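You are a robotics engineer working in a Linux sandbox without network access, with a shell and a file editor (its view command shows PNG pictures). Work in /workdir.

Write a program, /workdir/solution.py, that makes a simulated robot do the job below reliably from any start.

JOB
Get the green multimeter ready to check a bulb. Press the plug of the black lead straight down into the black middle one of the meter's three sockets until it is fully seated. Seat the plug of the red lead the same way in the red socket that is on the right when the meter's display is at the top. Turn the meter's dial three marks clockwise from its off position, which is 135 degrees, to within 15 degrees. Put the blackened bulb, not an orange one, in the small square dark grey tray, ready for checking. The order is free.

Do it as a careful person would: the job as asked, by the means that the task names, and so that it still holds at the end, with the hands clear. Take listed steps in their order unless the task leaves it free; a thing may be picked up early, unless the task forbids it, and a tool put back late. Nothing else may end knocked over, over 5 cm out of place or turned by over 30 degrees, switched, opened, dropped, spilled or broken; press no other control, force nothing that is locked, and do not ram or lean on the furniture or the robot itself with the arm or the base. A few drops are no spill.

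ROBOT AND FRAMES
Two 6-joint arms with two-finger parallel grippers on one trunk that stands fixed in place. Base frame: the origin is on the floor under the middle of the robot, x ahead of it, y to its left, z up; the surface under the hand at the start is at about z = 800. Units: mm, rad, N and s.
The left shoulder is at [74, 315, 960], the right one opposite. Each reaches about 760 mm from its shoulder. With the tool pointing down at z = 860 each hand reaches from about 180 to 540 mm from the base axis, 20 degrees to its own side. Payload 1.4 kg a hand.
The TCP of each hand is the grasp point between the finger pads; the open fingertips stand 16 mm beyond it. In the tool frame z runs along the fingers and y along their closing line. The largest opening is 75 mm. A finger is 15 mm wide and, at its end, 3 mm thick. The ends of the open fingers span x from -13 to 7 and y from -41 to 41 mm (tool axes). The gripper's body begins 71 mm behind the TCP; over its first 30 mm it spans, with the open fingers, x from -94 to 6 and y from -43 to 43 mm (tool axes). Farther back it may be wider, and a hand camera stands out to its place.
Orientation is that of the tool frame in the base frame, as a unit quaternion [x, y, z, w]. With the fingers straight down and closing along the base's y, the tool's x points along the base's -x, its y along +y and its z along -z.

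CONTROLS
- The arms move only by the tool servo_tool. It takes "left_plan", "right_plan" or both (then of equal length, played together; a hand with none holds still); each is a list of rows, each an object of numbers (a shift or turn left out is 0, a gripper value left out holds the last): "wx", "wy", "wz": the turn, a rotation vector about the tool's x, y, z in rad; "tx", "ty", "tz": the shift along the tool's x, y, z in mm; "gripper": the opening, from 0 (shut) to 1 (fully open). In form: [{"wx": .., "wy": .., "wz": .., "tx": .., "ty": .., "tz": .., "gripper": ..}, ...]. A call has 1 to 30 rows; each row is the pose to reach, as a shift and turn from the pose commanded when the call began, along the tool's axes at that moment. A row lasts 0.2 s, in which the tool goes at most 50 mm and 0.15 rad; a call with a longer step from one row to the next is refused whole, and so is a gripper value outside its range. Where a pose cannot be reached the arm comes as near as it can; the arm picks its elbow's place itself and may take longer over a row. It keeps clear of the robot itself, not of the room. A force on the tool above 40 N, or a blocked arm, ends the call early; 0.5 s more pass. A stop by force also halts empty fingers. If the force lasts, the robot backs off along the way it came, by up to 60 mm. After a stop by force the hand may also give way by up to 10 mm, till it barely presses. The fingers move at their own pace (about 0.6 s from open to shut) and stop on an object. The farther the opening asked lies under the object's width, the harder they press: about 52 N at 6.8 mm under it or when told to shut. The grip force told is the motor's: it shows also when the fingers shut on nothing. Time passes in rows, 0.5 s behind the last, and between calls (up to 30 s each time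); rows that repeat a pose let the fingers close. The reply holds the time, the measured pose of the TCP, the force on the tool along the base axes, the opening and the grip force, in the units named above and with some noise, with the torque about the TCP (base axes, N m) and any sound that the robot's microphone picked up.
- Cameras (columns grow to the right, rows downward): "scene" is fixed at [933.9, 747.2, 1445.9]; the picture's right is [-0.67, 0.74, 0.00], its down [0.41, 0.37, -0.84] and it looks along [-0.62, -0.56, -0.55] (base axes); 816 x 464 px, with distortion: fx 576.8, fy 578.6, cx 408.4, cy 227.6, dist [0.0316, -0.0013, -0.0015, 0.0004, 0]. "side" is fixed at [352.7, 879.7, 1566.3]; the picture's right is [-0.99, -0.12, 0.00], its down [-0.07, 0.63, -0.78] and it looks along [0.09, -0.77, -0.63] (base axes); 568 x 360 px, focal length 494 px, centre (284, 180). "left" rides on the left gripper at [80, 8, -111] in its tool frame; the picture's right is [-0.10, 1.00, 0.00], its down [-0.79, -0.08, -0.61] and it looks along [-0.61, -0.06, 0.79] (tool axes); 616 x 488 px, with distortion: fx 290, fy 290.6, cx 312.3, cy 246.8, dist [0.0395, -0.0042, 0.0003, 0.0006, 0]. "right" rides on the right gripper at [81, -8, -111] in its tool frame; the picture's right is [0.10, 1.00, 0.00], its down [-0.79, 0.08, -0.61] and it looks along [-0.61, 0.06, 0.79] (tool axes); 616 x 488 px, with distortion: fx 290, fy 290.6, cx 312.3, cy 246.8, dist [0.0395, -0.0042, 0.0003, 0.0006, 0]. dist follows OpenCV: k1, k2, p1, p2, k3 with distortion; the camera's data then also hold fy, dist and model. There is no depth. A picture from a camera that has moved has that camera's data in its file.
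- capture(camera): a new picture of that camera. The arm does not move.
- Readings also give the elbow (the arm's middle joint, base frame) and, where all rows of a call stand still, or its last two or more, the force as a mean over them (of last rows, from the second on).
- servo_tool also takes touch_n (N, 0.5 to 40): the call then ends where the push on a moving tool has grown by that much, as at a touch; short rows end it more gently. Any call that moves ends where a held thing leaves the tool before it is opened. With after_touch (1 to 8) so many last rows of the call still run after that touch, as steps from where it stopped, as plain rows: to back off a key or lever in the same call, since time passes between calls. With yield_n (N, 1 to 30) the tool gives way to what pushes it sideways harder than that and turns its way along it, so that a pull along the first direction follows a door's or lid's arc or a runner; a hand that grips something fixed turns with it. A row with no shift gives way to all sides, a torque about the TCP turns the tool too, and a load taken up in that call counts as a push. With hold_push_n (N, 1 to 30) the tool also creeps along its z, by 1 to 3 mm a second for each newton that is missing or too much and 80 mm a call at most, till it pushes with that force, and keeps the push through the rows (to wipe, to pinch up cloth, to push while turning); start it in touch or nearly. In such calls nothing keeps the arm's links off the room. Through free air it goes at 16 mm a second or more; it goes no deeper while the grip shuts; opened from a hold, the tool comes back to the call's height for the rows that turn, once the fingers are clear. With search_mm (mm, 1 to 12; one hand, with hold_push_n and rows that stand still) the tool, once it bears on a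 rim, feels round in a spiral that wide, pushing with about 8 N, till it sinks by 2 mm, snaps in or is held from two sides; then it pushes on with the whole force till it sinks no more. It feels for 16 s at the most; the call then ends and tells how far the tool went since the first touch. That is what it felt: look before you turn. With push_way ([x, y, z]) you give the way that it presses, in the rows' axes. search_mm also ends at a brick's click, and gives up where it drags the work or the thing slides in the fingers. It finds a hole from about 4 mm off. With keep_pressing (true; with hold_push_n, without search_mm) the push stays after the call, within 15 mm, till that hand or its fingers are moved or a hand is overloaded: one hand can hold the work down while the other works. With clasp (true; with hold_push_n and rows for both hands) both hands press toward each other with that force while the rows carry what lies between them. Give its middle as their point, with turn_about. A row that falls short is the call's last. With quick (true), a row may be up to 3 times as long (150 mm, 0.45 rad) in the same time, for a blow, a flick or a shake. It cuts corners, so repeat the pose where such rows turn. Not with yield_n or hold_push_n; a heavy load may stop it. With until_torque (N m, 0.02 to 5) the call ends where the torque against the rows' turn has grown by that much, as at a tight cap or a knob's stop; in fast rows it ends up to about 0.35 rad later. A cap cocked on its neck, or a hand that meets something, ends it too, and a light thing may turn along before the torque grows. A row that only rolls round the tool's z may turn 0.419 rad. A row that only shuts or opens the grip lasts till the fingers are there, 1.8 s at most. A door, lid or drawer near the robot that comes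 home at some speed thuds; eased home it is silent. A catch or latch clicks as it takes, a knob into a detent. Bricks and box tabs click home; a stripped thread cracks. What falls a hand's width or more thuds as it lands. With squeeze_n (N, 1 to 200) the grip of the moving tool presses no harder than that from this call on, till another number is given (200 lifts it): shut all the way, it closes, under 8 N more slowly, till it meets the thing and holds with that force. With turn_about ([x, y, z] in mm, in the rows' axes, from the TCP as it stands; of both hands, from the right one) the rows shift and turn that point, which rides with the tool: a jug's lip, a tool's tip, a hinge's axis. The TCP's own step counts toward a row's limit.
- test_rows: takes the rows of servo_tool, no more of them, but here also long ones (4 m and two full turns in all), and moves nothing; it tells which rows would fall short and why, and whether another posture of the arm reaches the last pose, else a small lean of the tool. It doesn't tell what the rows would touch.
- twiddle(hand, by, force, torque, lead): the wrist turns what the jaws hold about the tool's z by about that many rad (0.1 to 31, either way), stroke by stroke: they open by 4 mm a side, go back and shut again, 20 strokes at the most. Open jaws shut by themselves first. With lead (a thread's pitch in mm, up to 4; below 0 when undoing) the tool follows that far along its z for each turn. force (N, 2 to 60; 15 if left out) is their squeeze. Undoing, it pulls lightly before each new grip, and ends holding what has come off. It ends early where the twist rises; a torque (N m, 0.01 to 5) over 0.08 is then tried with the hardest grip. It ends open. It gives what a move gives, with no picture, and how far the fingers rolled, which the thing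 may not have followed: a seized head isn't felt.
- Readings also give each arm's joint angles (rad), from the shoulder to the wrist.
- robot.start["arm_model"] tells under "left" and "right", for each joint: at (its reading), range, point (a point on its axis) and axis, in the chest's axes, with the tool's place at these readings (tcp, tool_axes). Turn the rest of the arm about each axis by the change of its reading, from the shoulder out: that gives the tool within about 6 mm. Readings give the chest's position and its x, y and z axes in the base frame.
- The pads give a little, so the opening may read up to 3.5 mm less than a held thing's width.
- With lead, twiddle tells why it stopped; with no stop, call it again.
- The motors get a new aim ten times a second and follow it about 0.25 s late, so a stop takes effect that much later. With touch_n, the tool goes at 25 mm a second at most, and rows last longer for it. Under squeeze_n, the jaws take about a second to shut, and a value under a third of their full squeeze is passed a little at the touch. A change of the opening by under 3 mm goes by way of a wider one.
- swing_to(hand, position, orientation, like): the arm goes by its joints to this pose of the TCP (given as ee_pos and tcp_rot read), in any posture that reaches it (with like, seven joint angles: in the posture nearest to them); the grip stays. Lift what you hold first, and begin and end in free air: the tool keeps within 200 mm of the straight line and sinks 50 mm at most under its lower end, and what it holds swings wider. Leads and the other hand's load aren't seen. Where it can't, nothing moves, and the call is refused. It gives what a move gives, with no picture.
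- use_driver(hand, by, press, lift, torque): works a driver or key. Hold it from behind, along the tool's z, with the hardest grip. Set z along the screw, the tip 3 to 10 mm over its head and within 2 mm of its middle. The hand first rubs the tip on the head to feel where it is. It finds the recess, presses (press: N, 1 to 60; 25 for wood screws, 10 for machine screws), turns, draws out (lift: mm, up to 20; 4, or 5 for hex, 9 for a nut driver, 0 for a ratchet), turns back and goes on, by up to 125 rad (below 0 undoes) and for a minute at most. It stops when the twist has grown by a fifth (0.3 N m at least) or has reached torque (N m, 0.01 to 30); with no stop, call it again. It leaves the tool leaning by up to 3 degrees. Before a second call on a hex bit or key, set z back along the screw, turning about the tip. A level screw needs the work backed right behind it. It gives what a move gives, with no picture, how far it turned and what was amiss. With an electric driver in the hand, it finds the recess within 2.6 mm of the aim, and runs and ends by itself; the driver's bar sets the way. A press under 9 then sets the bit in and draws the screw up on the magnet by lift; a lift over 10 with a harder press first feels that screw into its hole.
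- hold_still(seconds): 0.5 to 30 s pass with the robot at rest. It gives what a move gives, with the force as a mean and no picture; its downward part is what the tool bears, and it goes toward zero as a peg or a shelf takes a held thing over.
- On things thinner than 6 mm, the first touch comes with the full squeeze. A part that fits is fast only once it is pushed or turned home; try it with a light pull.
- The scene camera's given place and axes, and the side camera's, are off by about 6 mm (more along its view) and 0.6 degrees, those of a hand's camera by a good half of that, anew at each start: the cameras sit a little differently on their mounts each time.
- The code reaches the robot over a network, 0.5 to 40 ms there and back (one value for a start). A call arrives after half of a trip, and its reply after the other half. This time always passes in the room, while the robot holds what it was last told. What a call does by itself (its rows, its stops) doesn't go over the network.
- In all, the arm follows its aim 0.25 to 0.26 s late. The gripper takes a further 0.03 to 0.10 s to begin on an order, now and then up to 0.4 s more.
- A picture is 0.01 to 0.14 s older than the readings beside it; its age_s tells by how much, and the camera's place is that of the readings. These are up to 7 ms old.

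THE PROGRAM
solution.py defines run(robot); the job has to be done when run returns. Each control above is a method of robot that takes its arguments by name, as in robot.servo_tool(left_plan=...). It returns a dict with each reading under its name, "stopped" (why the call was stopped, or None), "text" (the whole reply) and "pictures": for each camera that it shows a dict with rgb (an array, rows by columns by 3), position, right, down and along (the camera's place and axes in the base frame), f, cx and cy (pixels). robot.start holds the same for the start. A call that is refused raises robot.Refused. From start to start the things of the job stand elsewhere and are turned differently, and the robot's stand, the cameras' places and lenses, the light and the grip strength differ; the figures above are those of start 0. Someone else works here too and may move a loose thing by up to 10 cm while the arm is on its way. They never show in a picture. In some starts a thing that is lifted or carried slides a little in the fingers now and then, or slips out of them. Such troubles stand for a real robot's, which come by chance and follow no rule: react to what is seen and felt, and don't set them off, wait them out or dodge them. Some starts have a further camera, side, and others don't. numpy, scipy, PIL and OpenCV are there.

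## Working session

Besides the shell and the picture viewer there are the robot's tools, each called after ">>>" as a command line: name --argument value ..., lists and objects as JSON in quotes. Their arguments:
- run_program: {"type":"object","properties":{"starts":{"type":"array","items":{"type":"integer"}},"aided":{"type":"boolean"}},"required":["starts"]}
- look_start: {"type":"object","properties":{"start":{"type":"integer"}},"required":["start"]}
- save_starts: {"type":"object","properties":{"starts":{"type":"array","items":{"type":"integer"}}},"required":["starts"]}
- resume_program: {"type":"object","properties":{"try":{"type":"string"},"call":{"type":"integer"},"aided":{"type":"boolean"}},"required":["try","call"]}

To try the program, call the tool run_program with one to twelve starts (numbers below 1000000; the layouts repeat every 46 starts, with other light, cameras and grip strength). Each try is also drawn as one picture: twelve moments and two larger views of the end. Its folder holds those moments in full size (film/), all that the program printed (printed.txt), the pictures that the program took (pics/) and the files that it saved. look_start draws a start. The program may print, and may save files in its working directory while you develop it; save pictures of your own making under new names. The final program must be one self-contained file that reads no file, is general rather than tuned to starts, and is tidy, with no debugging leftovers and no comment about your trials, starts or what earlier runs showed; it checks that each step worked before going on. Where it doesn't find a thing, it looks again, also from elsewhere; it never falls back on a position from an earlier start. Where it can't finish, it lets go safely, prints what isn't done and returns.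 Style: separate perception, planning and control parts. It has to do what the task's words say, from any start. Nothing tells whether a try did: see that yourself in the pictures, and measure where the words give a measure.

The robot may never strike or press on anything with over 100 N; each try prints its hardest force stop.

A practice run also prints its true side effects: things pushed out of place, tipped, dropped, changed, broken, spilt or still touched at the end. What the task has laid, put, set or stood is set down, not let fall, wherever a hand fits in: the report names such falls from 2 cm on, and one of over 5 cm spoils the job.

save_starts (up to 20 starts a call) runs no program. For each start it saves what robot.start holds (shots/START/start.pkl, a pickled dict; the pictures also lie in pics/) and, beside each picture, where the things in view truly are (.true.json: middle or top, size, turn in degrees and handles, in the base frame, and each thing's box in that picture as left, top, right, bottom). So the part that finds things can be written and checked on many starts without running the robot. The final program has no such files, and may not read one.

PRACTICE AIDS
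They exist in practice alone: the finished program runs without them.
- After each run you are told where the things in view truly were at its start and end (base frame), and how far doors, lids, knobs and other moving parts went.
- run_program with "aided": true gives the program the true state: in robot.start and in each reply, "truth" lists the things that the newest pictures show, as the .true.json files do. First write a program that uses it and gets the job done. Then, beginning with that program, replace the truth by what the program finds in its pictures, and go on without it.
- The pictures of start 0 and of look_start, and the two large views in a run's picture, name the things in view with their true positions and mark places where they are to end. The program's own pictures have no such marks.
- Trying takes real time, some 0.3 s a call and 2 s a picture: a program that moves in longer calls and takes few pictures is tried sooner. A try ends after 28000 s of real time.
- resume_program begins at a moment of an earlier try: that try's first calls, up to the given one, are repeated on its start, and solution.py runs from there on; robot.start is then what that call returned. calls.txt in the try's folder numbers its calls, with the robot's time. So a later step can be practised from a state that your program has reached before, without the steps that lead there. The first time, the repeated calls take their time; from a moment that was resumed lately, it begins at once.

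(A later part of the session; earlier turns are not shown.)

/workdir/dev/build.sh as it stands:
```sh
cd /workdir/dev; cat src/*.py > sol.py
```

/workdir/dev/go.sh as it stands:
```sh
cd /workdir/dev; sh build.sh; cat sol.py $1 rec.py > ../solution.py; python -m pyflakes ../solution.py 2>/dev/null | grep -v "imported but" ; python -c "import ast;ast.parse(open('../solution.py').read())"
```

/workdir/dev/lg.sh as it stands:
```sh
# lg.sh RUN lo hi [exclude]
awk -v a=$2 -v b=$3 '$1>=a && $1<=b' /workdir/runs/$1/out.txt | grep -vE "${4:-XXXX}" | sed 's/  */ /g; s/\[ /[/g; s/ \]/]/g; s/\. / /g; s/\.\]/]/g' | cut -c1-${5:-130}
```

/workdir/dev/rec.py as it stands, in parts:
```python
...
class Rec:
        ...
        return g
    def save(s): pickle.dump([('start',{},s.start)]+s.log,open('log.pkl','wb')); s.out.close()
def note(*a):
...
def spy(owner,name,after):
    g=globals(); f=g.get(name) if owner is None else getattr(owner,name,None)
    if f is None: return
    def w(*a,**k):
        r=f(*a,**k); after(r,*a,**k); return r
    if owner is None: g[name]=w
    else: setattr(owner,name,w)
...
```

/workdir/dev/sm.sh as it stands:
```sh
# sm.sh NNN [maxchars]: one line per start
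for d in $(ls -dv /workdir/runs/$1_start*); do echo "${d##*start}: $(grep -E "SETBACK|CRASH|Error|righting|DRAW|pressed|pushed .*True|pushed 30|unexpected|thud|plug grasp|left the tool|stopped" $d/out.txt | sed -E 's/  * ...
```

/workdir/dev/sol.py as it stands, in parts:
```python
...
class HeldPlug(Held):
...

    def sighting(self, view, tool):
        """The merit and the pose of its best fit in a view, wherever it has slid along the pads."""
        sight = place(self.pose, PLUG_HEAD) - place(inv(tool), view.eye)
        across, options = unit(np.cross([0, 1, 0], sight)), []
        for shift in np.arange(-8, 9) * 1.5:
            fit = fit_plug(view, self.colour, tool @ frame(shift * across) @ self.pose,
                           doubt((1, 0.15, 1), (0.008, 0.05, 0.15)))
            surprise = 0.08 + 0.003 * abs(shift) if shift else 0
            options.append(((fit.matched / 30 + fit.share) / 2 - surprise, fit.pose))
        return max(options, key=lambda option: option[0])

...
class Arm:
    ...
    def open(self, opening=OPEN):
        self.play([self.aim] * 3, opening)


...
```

>>> run_program --starts '[1428,1429,1430,1445,1446,1460]' --aided true

```text
start 1428: the program ran to its end; ended at 910 s after 448 calls; force stops 0; side effects: none; picture: runs/034_start1428/film.png
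truly, at the start (base frame, mm): black lead plug middle [457.0, 326.0, 816.0], turned -172.0 degrees; green multimeter middle [429.0, 147.0, 819.0], turned -4.0 degrees; red lead plug middle [528.0, 270.0, 816.0], turned 13.0 degrees; green multimeter dial middle [428.0, 130.0, 843.0], turned to 0.0 degrees (shut 0.0, open 180.0); blackened bulb middle [530.0, -101.0, 811.0], turned -90.0 degrees; small tray middle [370.0, -238.0, 810.0], turned -48.0 degrees; green multimeter hold button middle [405.0, 175.0, 840.0], slid to -0.0 (shut 0.0, open 2.0); green multimeter light button middle [422.0, 174.0, 840.0], slid to -0.0 (shut 0.0, open 2.0); green multimeter max button middle [439.0, 173.0, 840.0], slid to -0.0 (shut 0.0, open 2.0); green multimeter rel button middle [456.0, 172.0, 840.0], slid to -0.0 (shut 0.0, open 2.0); blue ring lug middle [591.0, -376.0, 803.0], turned -85.0 degrees; relay middle [610.0, -250.0, 820.0], turned -40.0 degrees; green ring lug middle [625.0, -364.0, 803.0], turned -89.0 degrees; black bench probe middle [628.0, 266.0, 805.0], turned 174.0 degrees; left bench drawer middle [455.0, 140.0, 684.0], slid to 0.0 (shut 0.0, open 320.0); yellow ring lug middle [659.0, -352.0, 803.0], turned -93.0 degrees
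truly, at the end (base frame, mm): black lead plug middle [456.0, 115.0, 841.0], turned -165.0 degrees; green multimeter middle [451.0, 185.0, 819.0], turned 5.0 degrees; red lead plug middle [489.0, 111.0, 841.0], turned 99.0 degrees; green multimeter dial middle [453.0, 168.0, 843.0], turned to 0.0 degrees (shut 0.0, open 180.0); blackened bulb middle [530.0, -101.0, 811.0], turned -90.0 degrees; small tray middle [370.0, -238.0, 810.0], turned -48.0 degrees; green multimeter hold button middle [424.0, 209.0, 840.0], slid to -0.0 (shut 0.0, open 2.0); green multimeter light button middle [440.0, 210.0, 840.0], slid to -0.0 (shut 0.0, open 2.0); green multimeter max button middle [457.0, 212.0, 840.0], slid to -0.0 (shut 0.0, open 2.0); green multimeter rel button middle [474.0, 213.0, 840.0], slid to -0.0 (shut 0.0, open 2.0); blue ring lug middle [591.0, -376.0, 803.0], turned -85.0 degrees; right bench drawer middle [455.0, -540.0, 684.0], slid to 0.0 (shut 0.0, open 320.0); green ring lug middle [625.0, -364.0, 803.0], turned -89.0 degrees; relay middle [610.0, -250.0, 820.0], turned -40.0 degrees; black bench probe middle [618.0, 263.0, 805.0], turned 177.0 degrees; indicator bulb middle [657.0, 382.0, 811.0], turned -50.0 degrees
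truly, parts that move: green multimeter dial turns from 0 (shut) to 180 (open) degrees: 0 at the start, 0 to 0 on the way, 0 at the end; green multimeter hold button slides from 0 (shut) to 2 (open) mm: -0 at the start, -0 to -0 on the way, -0 at the end; green multimeter light button slides from 0 (shut) to 2 (open) mm: -0 at the start, -0 to -0 on the way, -0 at the end; green multimeter max button slides from 0 (shut) to 2 (open) mm: -0 at the start, -0 to -0 on the way, -0 at the end; green multimeter rel button slides from 0 (shut) to 2 (open) mm: -0 at the start, -0 to -0 on the way, -0 at the end; left bench drawer slides from 0 (shut) to 320 (open) mm: 0 at the start, 0 to 0 on the way, 0 at the end; right bench drawer slides from 0 (shut) to 320 (open) mm: 0 at the start, 0 to 0 on the way, 0 at the end

start 1429: the program ran to its end; ended at 1186 s after 552 calls; force stops 1, the hardest at 40 N; side effects: none; picture: runs/034_start1429/film.png
truly, at the start (base frame, mm): black lead plug middle [457.0, 222.0, 816.0], turned -109.0 degrees; green multimeter middle [445.0, 82.0, 819.0], turned -92.0 degrees; red lead plug middle [563.0, 175.0, 816.0], turned 123.0 degrees; green multimeter dial middle [428.0, 83.0, 843.0], turned to 0.0 degrees (shut 0.0, open 180.0); blackened bulb middle [530.0, -151.0, 811.0], turned -90.0 degrees; small tray middle [420.0, -127.0, 810.0], turned -29.0 degrees; green multimeter hold button middle [472.0, 107.0, 840.0], slid to -0.0 (shut 0.0, open 2.0); relay middle [610.0, -300.0, 820.0], turned -40.0 degrees; green multimeter light button middle [471.0, 90.0, 840.0], slid to -0.0 (shut 0.0, open 2.0); green multimeter max button middle [471.0, 73.0, 840.0], slid to -0.0 (shut 0.0, open 2.0);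 blue ring lug middle [591.0, -426.0, 803.0], turned -85.0 degrees; green multimeter rel button middle [470.0, 56.0, 840.0], slid to -0.0 (shut 0.0, open 2.0); black bench probe middle [628.0, 216.0, 805.0], turned 174.0 degrees; green ring lug middle [625.0, -414.0, 803.0], turned -89.0 degrees; indicator bulb middle [657.0, 332.0, 811.0], turned -50.0 degrees; relay middle [630.0, -170.0, 820.0], turned -76.0 degrees
truly, at the end (base frame, mm): black lead plug middle [368.0, 93.0, 841.0], turned 165.0 degrees; green multimeter middle [444.0, 82.0, 819.0], turned -92.0 degrees; red lead plug middle [497.0, 166.0, 818.0], turned -36.0 degrees; green multimeter dial middle [427.0, 82.0, 843.0], turned to 0.0 degrees (shut 0.0, open 180.0); blackened bulb middle [530.0, -151.0, 811.0], turned -90.0 degrees; small tray middle [420.0, -127.0, 810.0], turned -29.0 degrees; blue ring lug middle [591.0, -426.0, 803.0], turned -85.0 degrees; green multimeter hold button middle [471.0, 106.0, 840.0], slid to -0.0 (shut 0.0, open 2.0); relay middle [610.0, -300.0, 820.0], turned -40.0 degrees; green multimeter light button middle [470.0, 89.0, 840.0], slid to -0.0 (shut 0.0, open 2.0); green ring lug middle [625.0, -414.0, 803.0], turned -89.0 degrees; green multimeter max button middle [470.0, 73.0, 840.0], slid to -0.0 (shut 0.0, open 2.0); right bench drawer middle [455.0, -590.0, 684.0], slid to 0.0 (shut 0.0, open 320.0); black bench probe middle [622.0, 252.0, 805.0], turned 163.0 degrees; green multimeter rel button middle [469.0, 56.0, 840.0], slid to -0.0 (shut 0.0, open 2.0); indicator bulb middle [657.0, 332.0, 811.0], turned -50.0 degrees
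truly, parts that move: green multimeter dial turns from 0 (shut) to 180 (open) degrees: 0 at the start, 0 to 0 on the way, 0 at the end; green multimeter hold button slides from 0 (shut) to 2 (open) mm: -0 at the start, -0 to -0 on the way, -0 at the end; green multimeter light button slides from 0 (shut) to 2 (open) mm: -0 at the start, -0 to -0 on the way, -0 at the end; green multimeter max button slides from 0 (shut) to 2 (open) mm: -0 at the start, -0 to -0 on the way, -0 at the end; green multimeter rel button slides from 0 (shut) to 2 (open) mm: -0 at the start, -0 to -0 on the way, -0 at the end; left bench drawer slides from 0 (shut) to 320 (open) mm: 0 at the start, 0 to 0 on the way, 0 at the end; tester power switch turns from -16 (shut) to 16 (open) degrees: -16 at the start, -16 to -16 on the way, -16 at the end; right bench drawer slides from 0 (shut) to 320 (open) mm: 0 at the start, 0 to 0 on the way, 0 at the end

start 1430: the program ran to its end; ended at 306 s after 151 calls; force stops 0; side effects: none; picture: runs/034_start1430/film.png
truly, at the start (base frame, mm): 
truly, at the end (base frame, mm): black lead plug middle [358.0, 13.0, 841.0], turned -130.0 degrees; green multimeter middle [435.0, -26.0, 819.0], turned -115.0 degrees; red lead plug middle [362.0, -18.0, 841.0], turned 53.0 degrees; green multimeter dial middle [420.0, -18.0, 843.0], turned to -0.0 degrees (shut 0.0, open 180.0); blackened bulb middle [530.0, -151.0, 811.0], turned -90.0 degrees; small tray middle [412.0, -215.0, 810.0], turned -6.0 degrees; blue ring lug middle [591.0, -426.0, 803.0], turned -85.0 degrees; relay middle [610.0, -300.0, 820.0], turned -40.0 degrees; green ring lug middle [625.0, -414.0, 803.0], turned -89.0 degrees; right bench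 drawer middle [455.0, -590.0, 684.0], slid to 0.0 (shut 0.0, open 320.0); green multimeter rel button middle [448.0, -59.0, 840.0], slid to -0.0 (shut 0.0, open 2.0); green multimeter max button middle [455.0, -44.0, 840.0], slid to -0.0 (shut 0.0, open 2.0); yellow ring lug middle [659.0, -402.0, 803.0], turned -93.0 degrees; indicator bulb middle [657.0, 332.0, 811.0], turned -50.0 degrees; green multimeter light button middle [462.0, -29.0, 840.0], slid to -0.0 (shut 0.0, open 2.0); black bench probe middle [620.0, 217.0, 805.0], turned 174.0 degrees
truly, parts that move: green multimeter dial turns from 0 (shut) to 180 (open) degrees: 0 at the start, 0 to 0 on the way, -0 at the end; green multimeter rel button slides from 0 (shut) to 2 (open) mm: -0 at the start, -0 to -0 on the way, -0 at the end; green multimeter max button slides from 0 (shut) to 2 (open) mm: -0 at the start, -0 to -0 on the way, -0 at the end; green multimeter light button slides from 0 (shut) to 2 (open) mm: -0 at the start, -0 to -0 on the way, -0 at the end; green multimeter hold button slides from 0 (shut) to 2 (open) mm: -0 at the start, -0 to -0 on the way, -0 at the end; left bench drawer slides from 0 (shut) to 320 (open) mm: 0 at the start, 0 to 0 on the way, 0 at the end; right bench drawer slides from 0 (shut) to 320 (open) mm: 0 at the start, 0 to 0 on the way, 0 at the end

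start 1445: the program ran to its end; ended at 673 s after 325 calls; force stops 0; side effects: none; picture: runs/034_start1445/film.png
truly, at the start (base frame, mm): 
truly, at the end (base frame, mm): 
truly, parts that move: green multimeter dial turns from 0 (shut) to 180 (open) degrees: 0 at the start, 0 to 0 on the way, 0 at the end; green multimeter light button slides from 0 (shut) to 2 (open) mm: -0 at the start, -0 to -0 on the way, -0 at the end; green multimeter max button slides from 0 (shut) to 2 (open) mm: -0 at the start, -0 to -0 on the way, -0 at the end; green multimeter hold button slides from 0 (shut) to 2 (open) mm: -0 at the start, -0 to -0 on the way, -0 at the end; green multimeter rel button slides from 0 (shut) to 2 (open) mm: -0 at the start, -0 to -0 on the way, -0 at the end

start 1446: the program ran to its end; ended at 899 s after 447 calls; force stops 0; side effects: bench meter on the floor; bench meter was pushed out of place; picture: runs/034_start1446/film.png
truly, at the start (base frame, mm): black lead plug middle [428.0, 336.0, 816.0], turned 67.0 degrees; green multimeter middle [329.0, 113.0, 819.0], turned 19.0 degrees; red lead plug middle [470.0, 220.0, 816.0], turned 176.0 degrees; green multimeter dial middle [335.0, 97.0, 843.0], turned to 0.0 degrees (shut 0.0, open 180.0); blackened bulb middle [480.0, -101.0, 811.0], turned -90.0 degrees; small tray middle [320.0, -152.0, 810.0], turned -29.0 degrees; green multimeter rel button middle [345.0, 146.0, 840.0], slid to -0.0 (shut 0.0, open 2.0); green multimeter max button middle [329.0, 141.0, 840.0], slid to -0.0 (shut 0.0, open 2.0); relay middle [560.0, -250.0, 820.0], turned -40.0 degrees; blue ring lug middle [541.0, -376.0, 803.0], turned -85.0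 degrees; green multimeter light button middle [313.0, 135.0, 840.0], slid to -0.0 (shut 0.0, open 2.0); green multimeter hold button middle [297.0, 129.0, 840.0], slid to -0.0 (shut 0.0, open 2.0); black bench probe middle [578.0, 266.0, 805.0], turned 174.0 degrees; green ring lug middle [575.0, -364.0, 803.0], turned -89.0 degrees; yellow ring lug middle [609.0, -352.0, 803.0], turned -93.0 degrees; indicator bulb middle [607.0, 382.0, 811.0], turned -50.0 degrees
truly, at the end (base frame, mm): 
truly, parts that move: green multimeter dial turns from 0 (shut) to 180 (open) degrees: 0 at the start, 0 to 0 on the way, 0 at the end; green multimeter rel button slides from 0 (shut) to 2 (open) mm: -0 at the start, -0 to -0 on the way, -0 at the end; green multimeter max button slides from 0 (shut) to 2 (open) mm: -0 at the start, -0 to -0 on the way, -0 at the end; green multimeter light button slides from 0 (shut) to 2 (open) mm: -0 at the start, -0 to -0 on the way, -0 at the end; green multimeter hold button slides from 0 (shut) to 2 (open) mm: -0 at the start, -0 to -0 on the way, -0 at the end; left bench drawer slides from 0 (shut) to 320 (open) mm: 0 at the start, 0 to 0 on the way, 0 at the end; right bench drawer slides from 0 (shut) to 320 (open) mm: 0 at the start, 0 to 0 on the way, 0 at the end; tester power switch turns from -16 (shut) to 16 (open) degrees: -16 at the start, -16 to -16 on the way, -16 at the end

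start 1460: the program ran to its end; ended at 456 s after 210 calls; force stops 0; side effects: none; picture: runs/034_start1460/film.png
truly, at the start (base frame, mm): black lead plug middle [546.0, 271.0, 816.0], turned -100.0 degrees; green multimeter middle [534.0, 7.0, 819.0], turned -63.0 degrees; red lead plug middle [557.0, 141.0, 816.0], turned 23.0 degrees; green multimeter dial middle [519.0, -1.0, 843.0], turned to 0.0 degrees (shut 0.0, open 180.0); blackened bulb middle [630.0, -151.0, 811.0], turned -90.0 degrees; small tray middle [460.0, -265.0, 810.0], turned 25.0 degrees; green multimeter hold button middle [546.0, 41.0, 840.0], slid to -0.0 (shut 0.0, open 2.0); green multimeter light button middle [554.0, 26.0, 840.0], slid to -0.0 (shut 0.0, open 2.0); relay middle [710.0, -300.0, 820.0], turned -40.0 degrees; left bench drawer middle [555.0, 90.0, 684.0], slid to 0.0 (shut 0.0, open 320.0); blue ring lug middle [691.0, -426.0, 803.0], turned -85.0 degrees; green multimeter max button middle [561.0, 11.0, 840.0], slid to -0.0 (shut 0.0, open 2.0); green multimeter rel button middle [569.0, -4.0, 840.0], slid to -0.0 (shut 0.0, open 2.0); black bench lead middle [730.0, 257.0, 804.0]; black bench probe middle [728.0, 216.0, 805.0], turned 174.0 degrees; green ring lug middle [725.0, -414.0, 803.0], turned -89.0 degrees
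truly, at the end (base frame, mm): black lead plug middle [464.0, -19.0, 841.0], turned -179.0 degrees; green multimeter middle [534.0, 7.0, 819.0], turned -64.0 degrees; red lead plug middle [482.0, -47.0, 841.0], turned 89.0 degrees; green multimeter dial middle [519.0, 0.0, 843.0], turned to 0.0 degrees (shut 0.0, open 180.0); blackened bulb middle [630.0, -151.0, 811.0], turned -90.0 degrees; small tray middle [460.0, -265.0, 810.0], turned 25.0 degrees; right bench drawer middle [555.0, -590.0, 684.0], slid to 0.0 (shut 0.0, open 320.0); blue ring lug middle [691.0, -426.0, 803.0], turned -85.0 degrees; green multimeter hold button middle [547.0, 41.0, 840.0], slid to -0.0 (shut 0.0, open 2.0)
truly, parts that move: green multimeter dial turns from 0 (shut) to 180 (open) degrees: 0 at the start, 0 to 0 on the way, 0 at the end; green multimeter hold button slides from 0 (shut) to 2 (open) mm: -0 at the start, -0 to -0 on the way, -0 at the end; green multimeter light button slides from 0 (shut) to 2 (open) mm: -0 at the start, -0 to -0 on the way, -0 at the end; left bench drawer slides from 0 (shut) to 320 (open) mm: 0 at the start, 0 to 0 on the way, 0 at the end; green multimeter max button slides from 0 (shut) to 2 (open) mm: -0 at the start, -0 to -0 on the way, -0 at the end; green multimeter rel button slides from 0 (shut) to 2 (open) mm: -0 at the start, -0 to -0 on the way, -0 at the end; right bench drawer slides from 0 (shut) to 320 (open) mm: 0 at the start, 0 to 0 on the way, 0 at the end
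```

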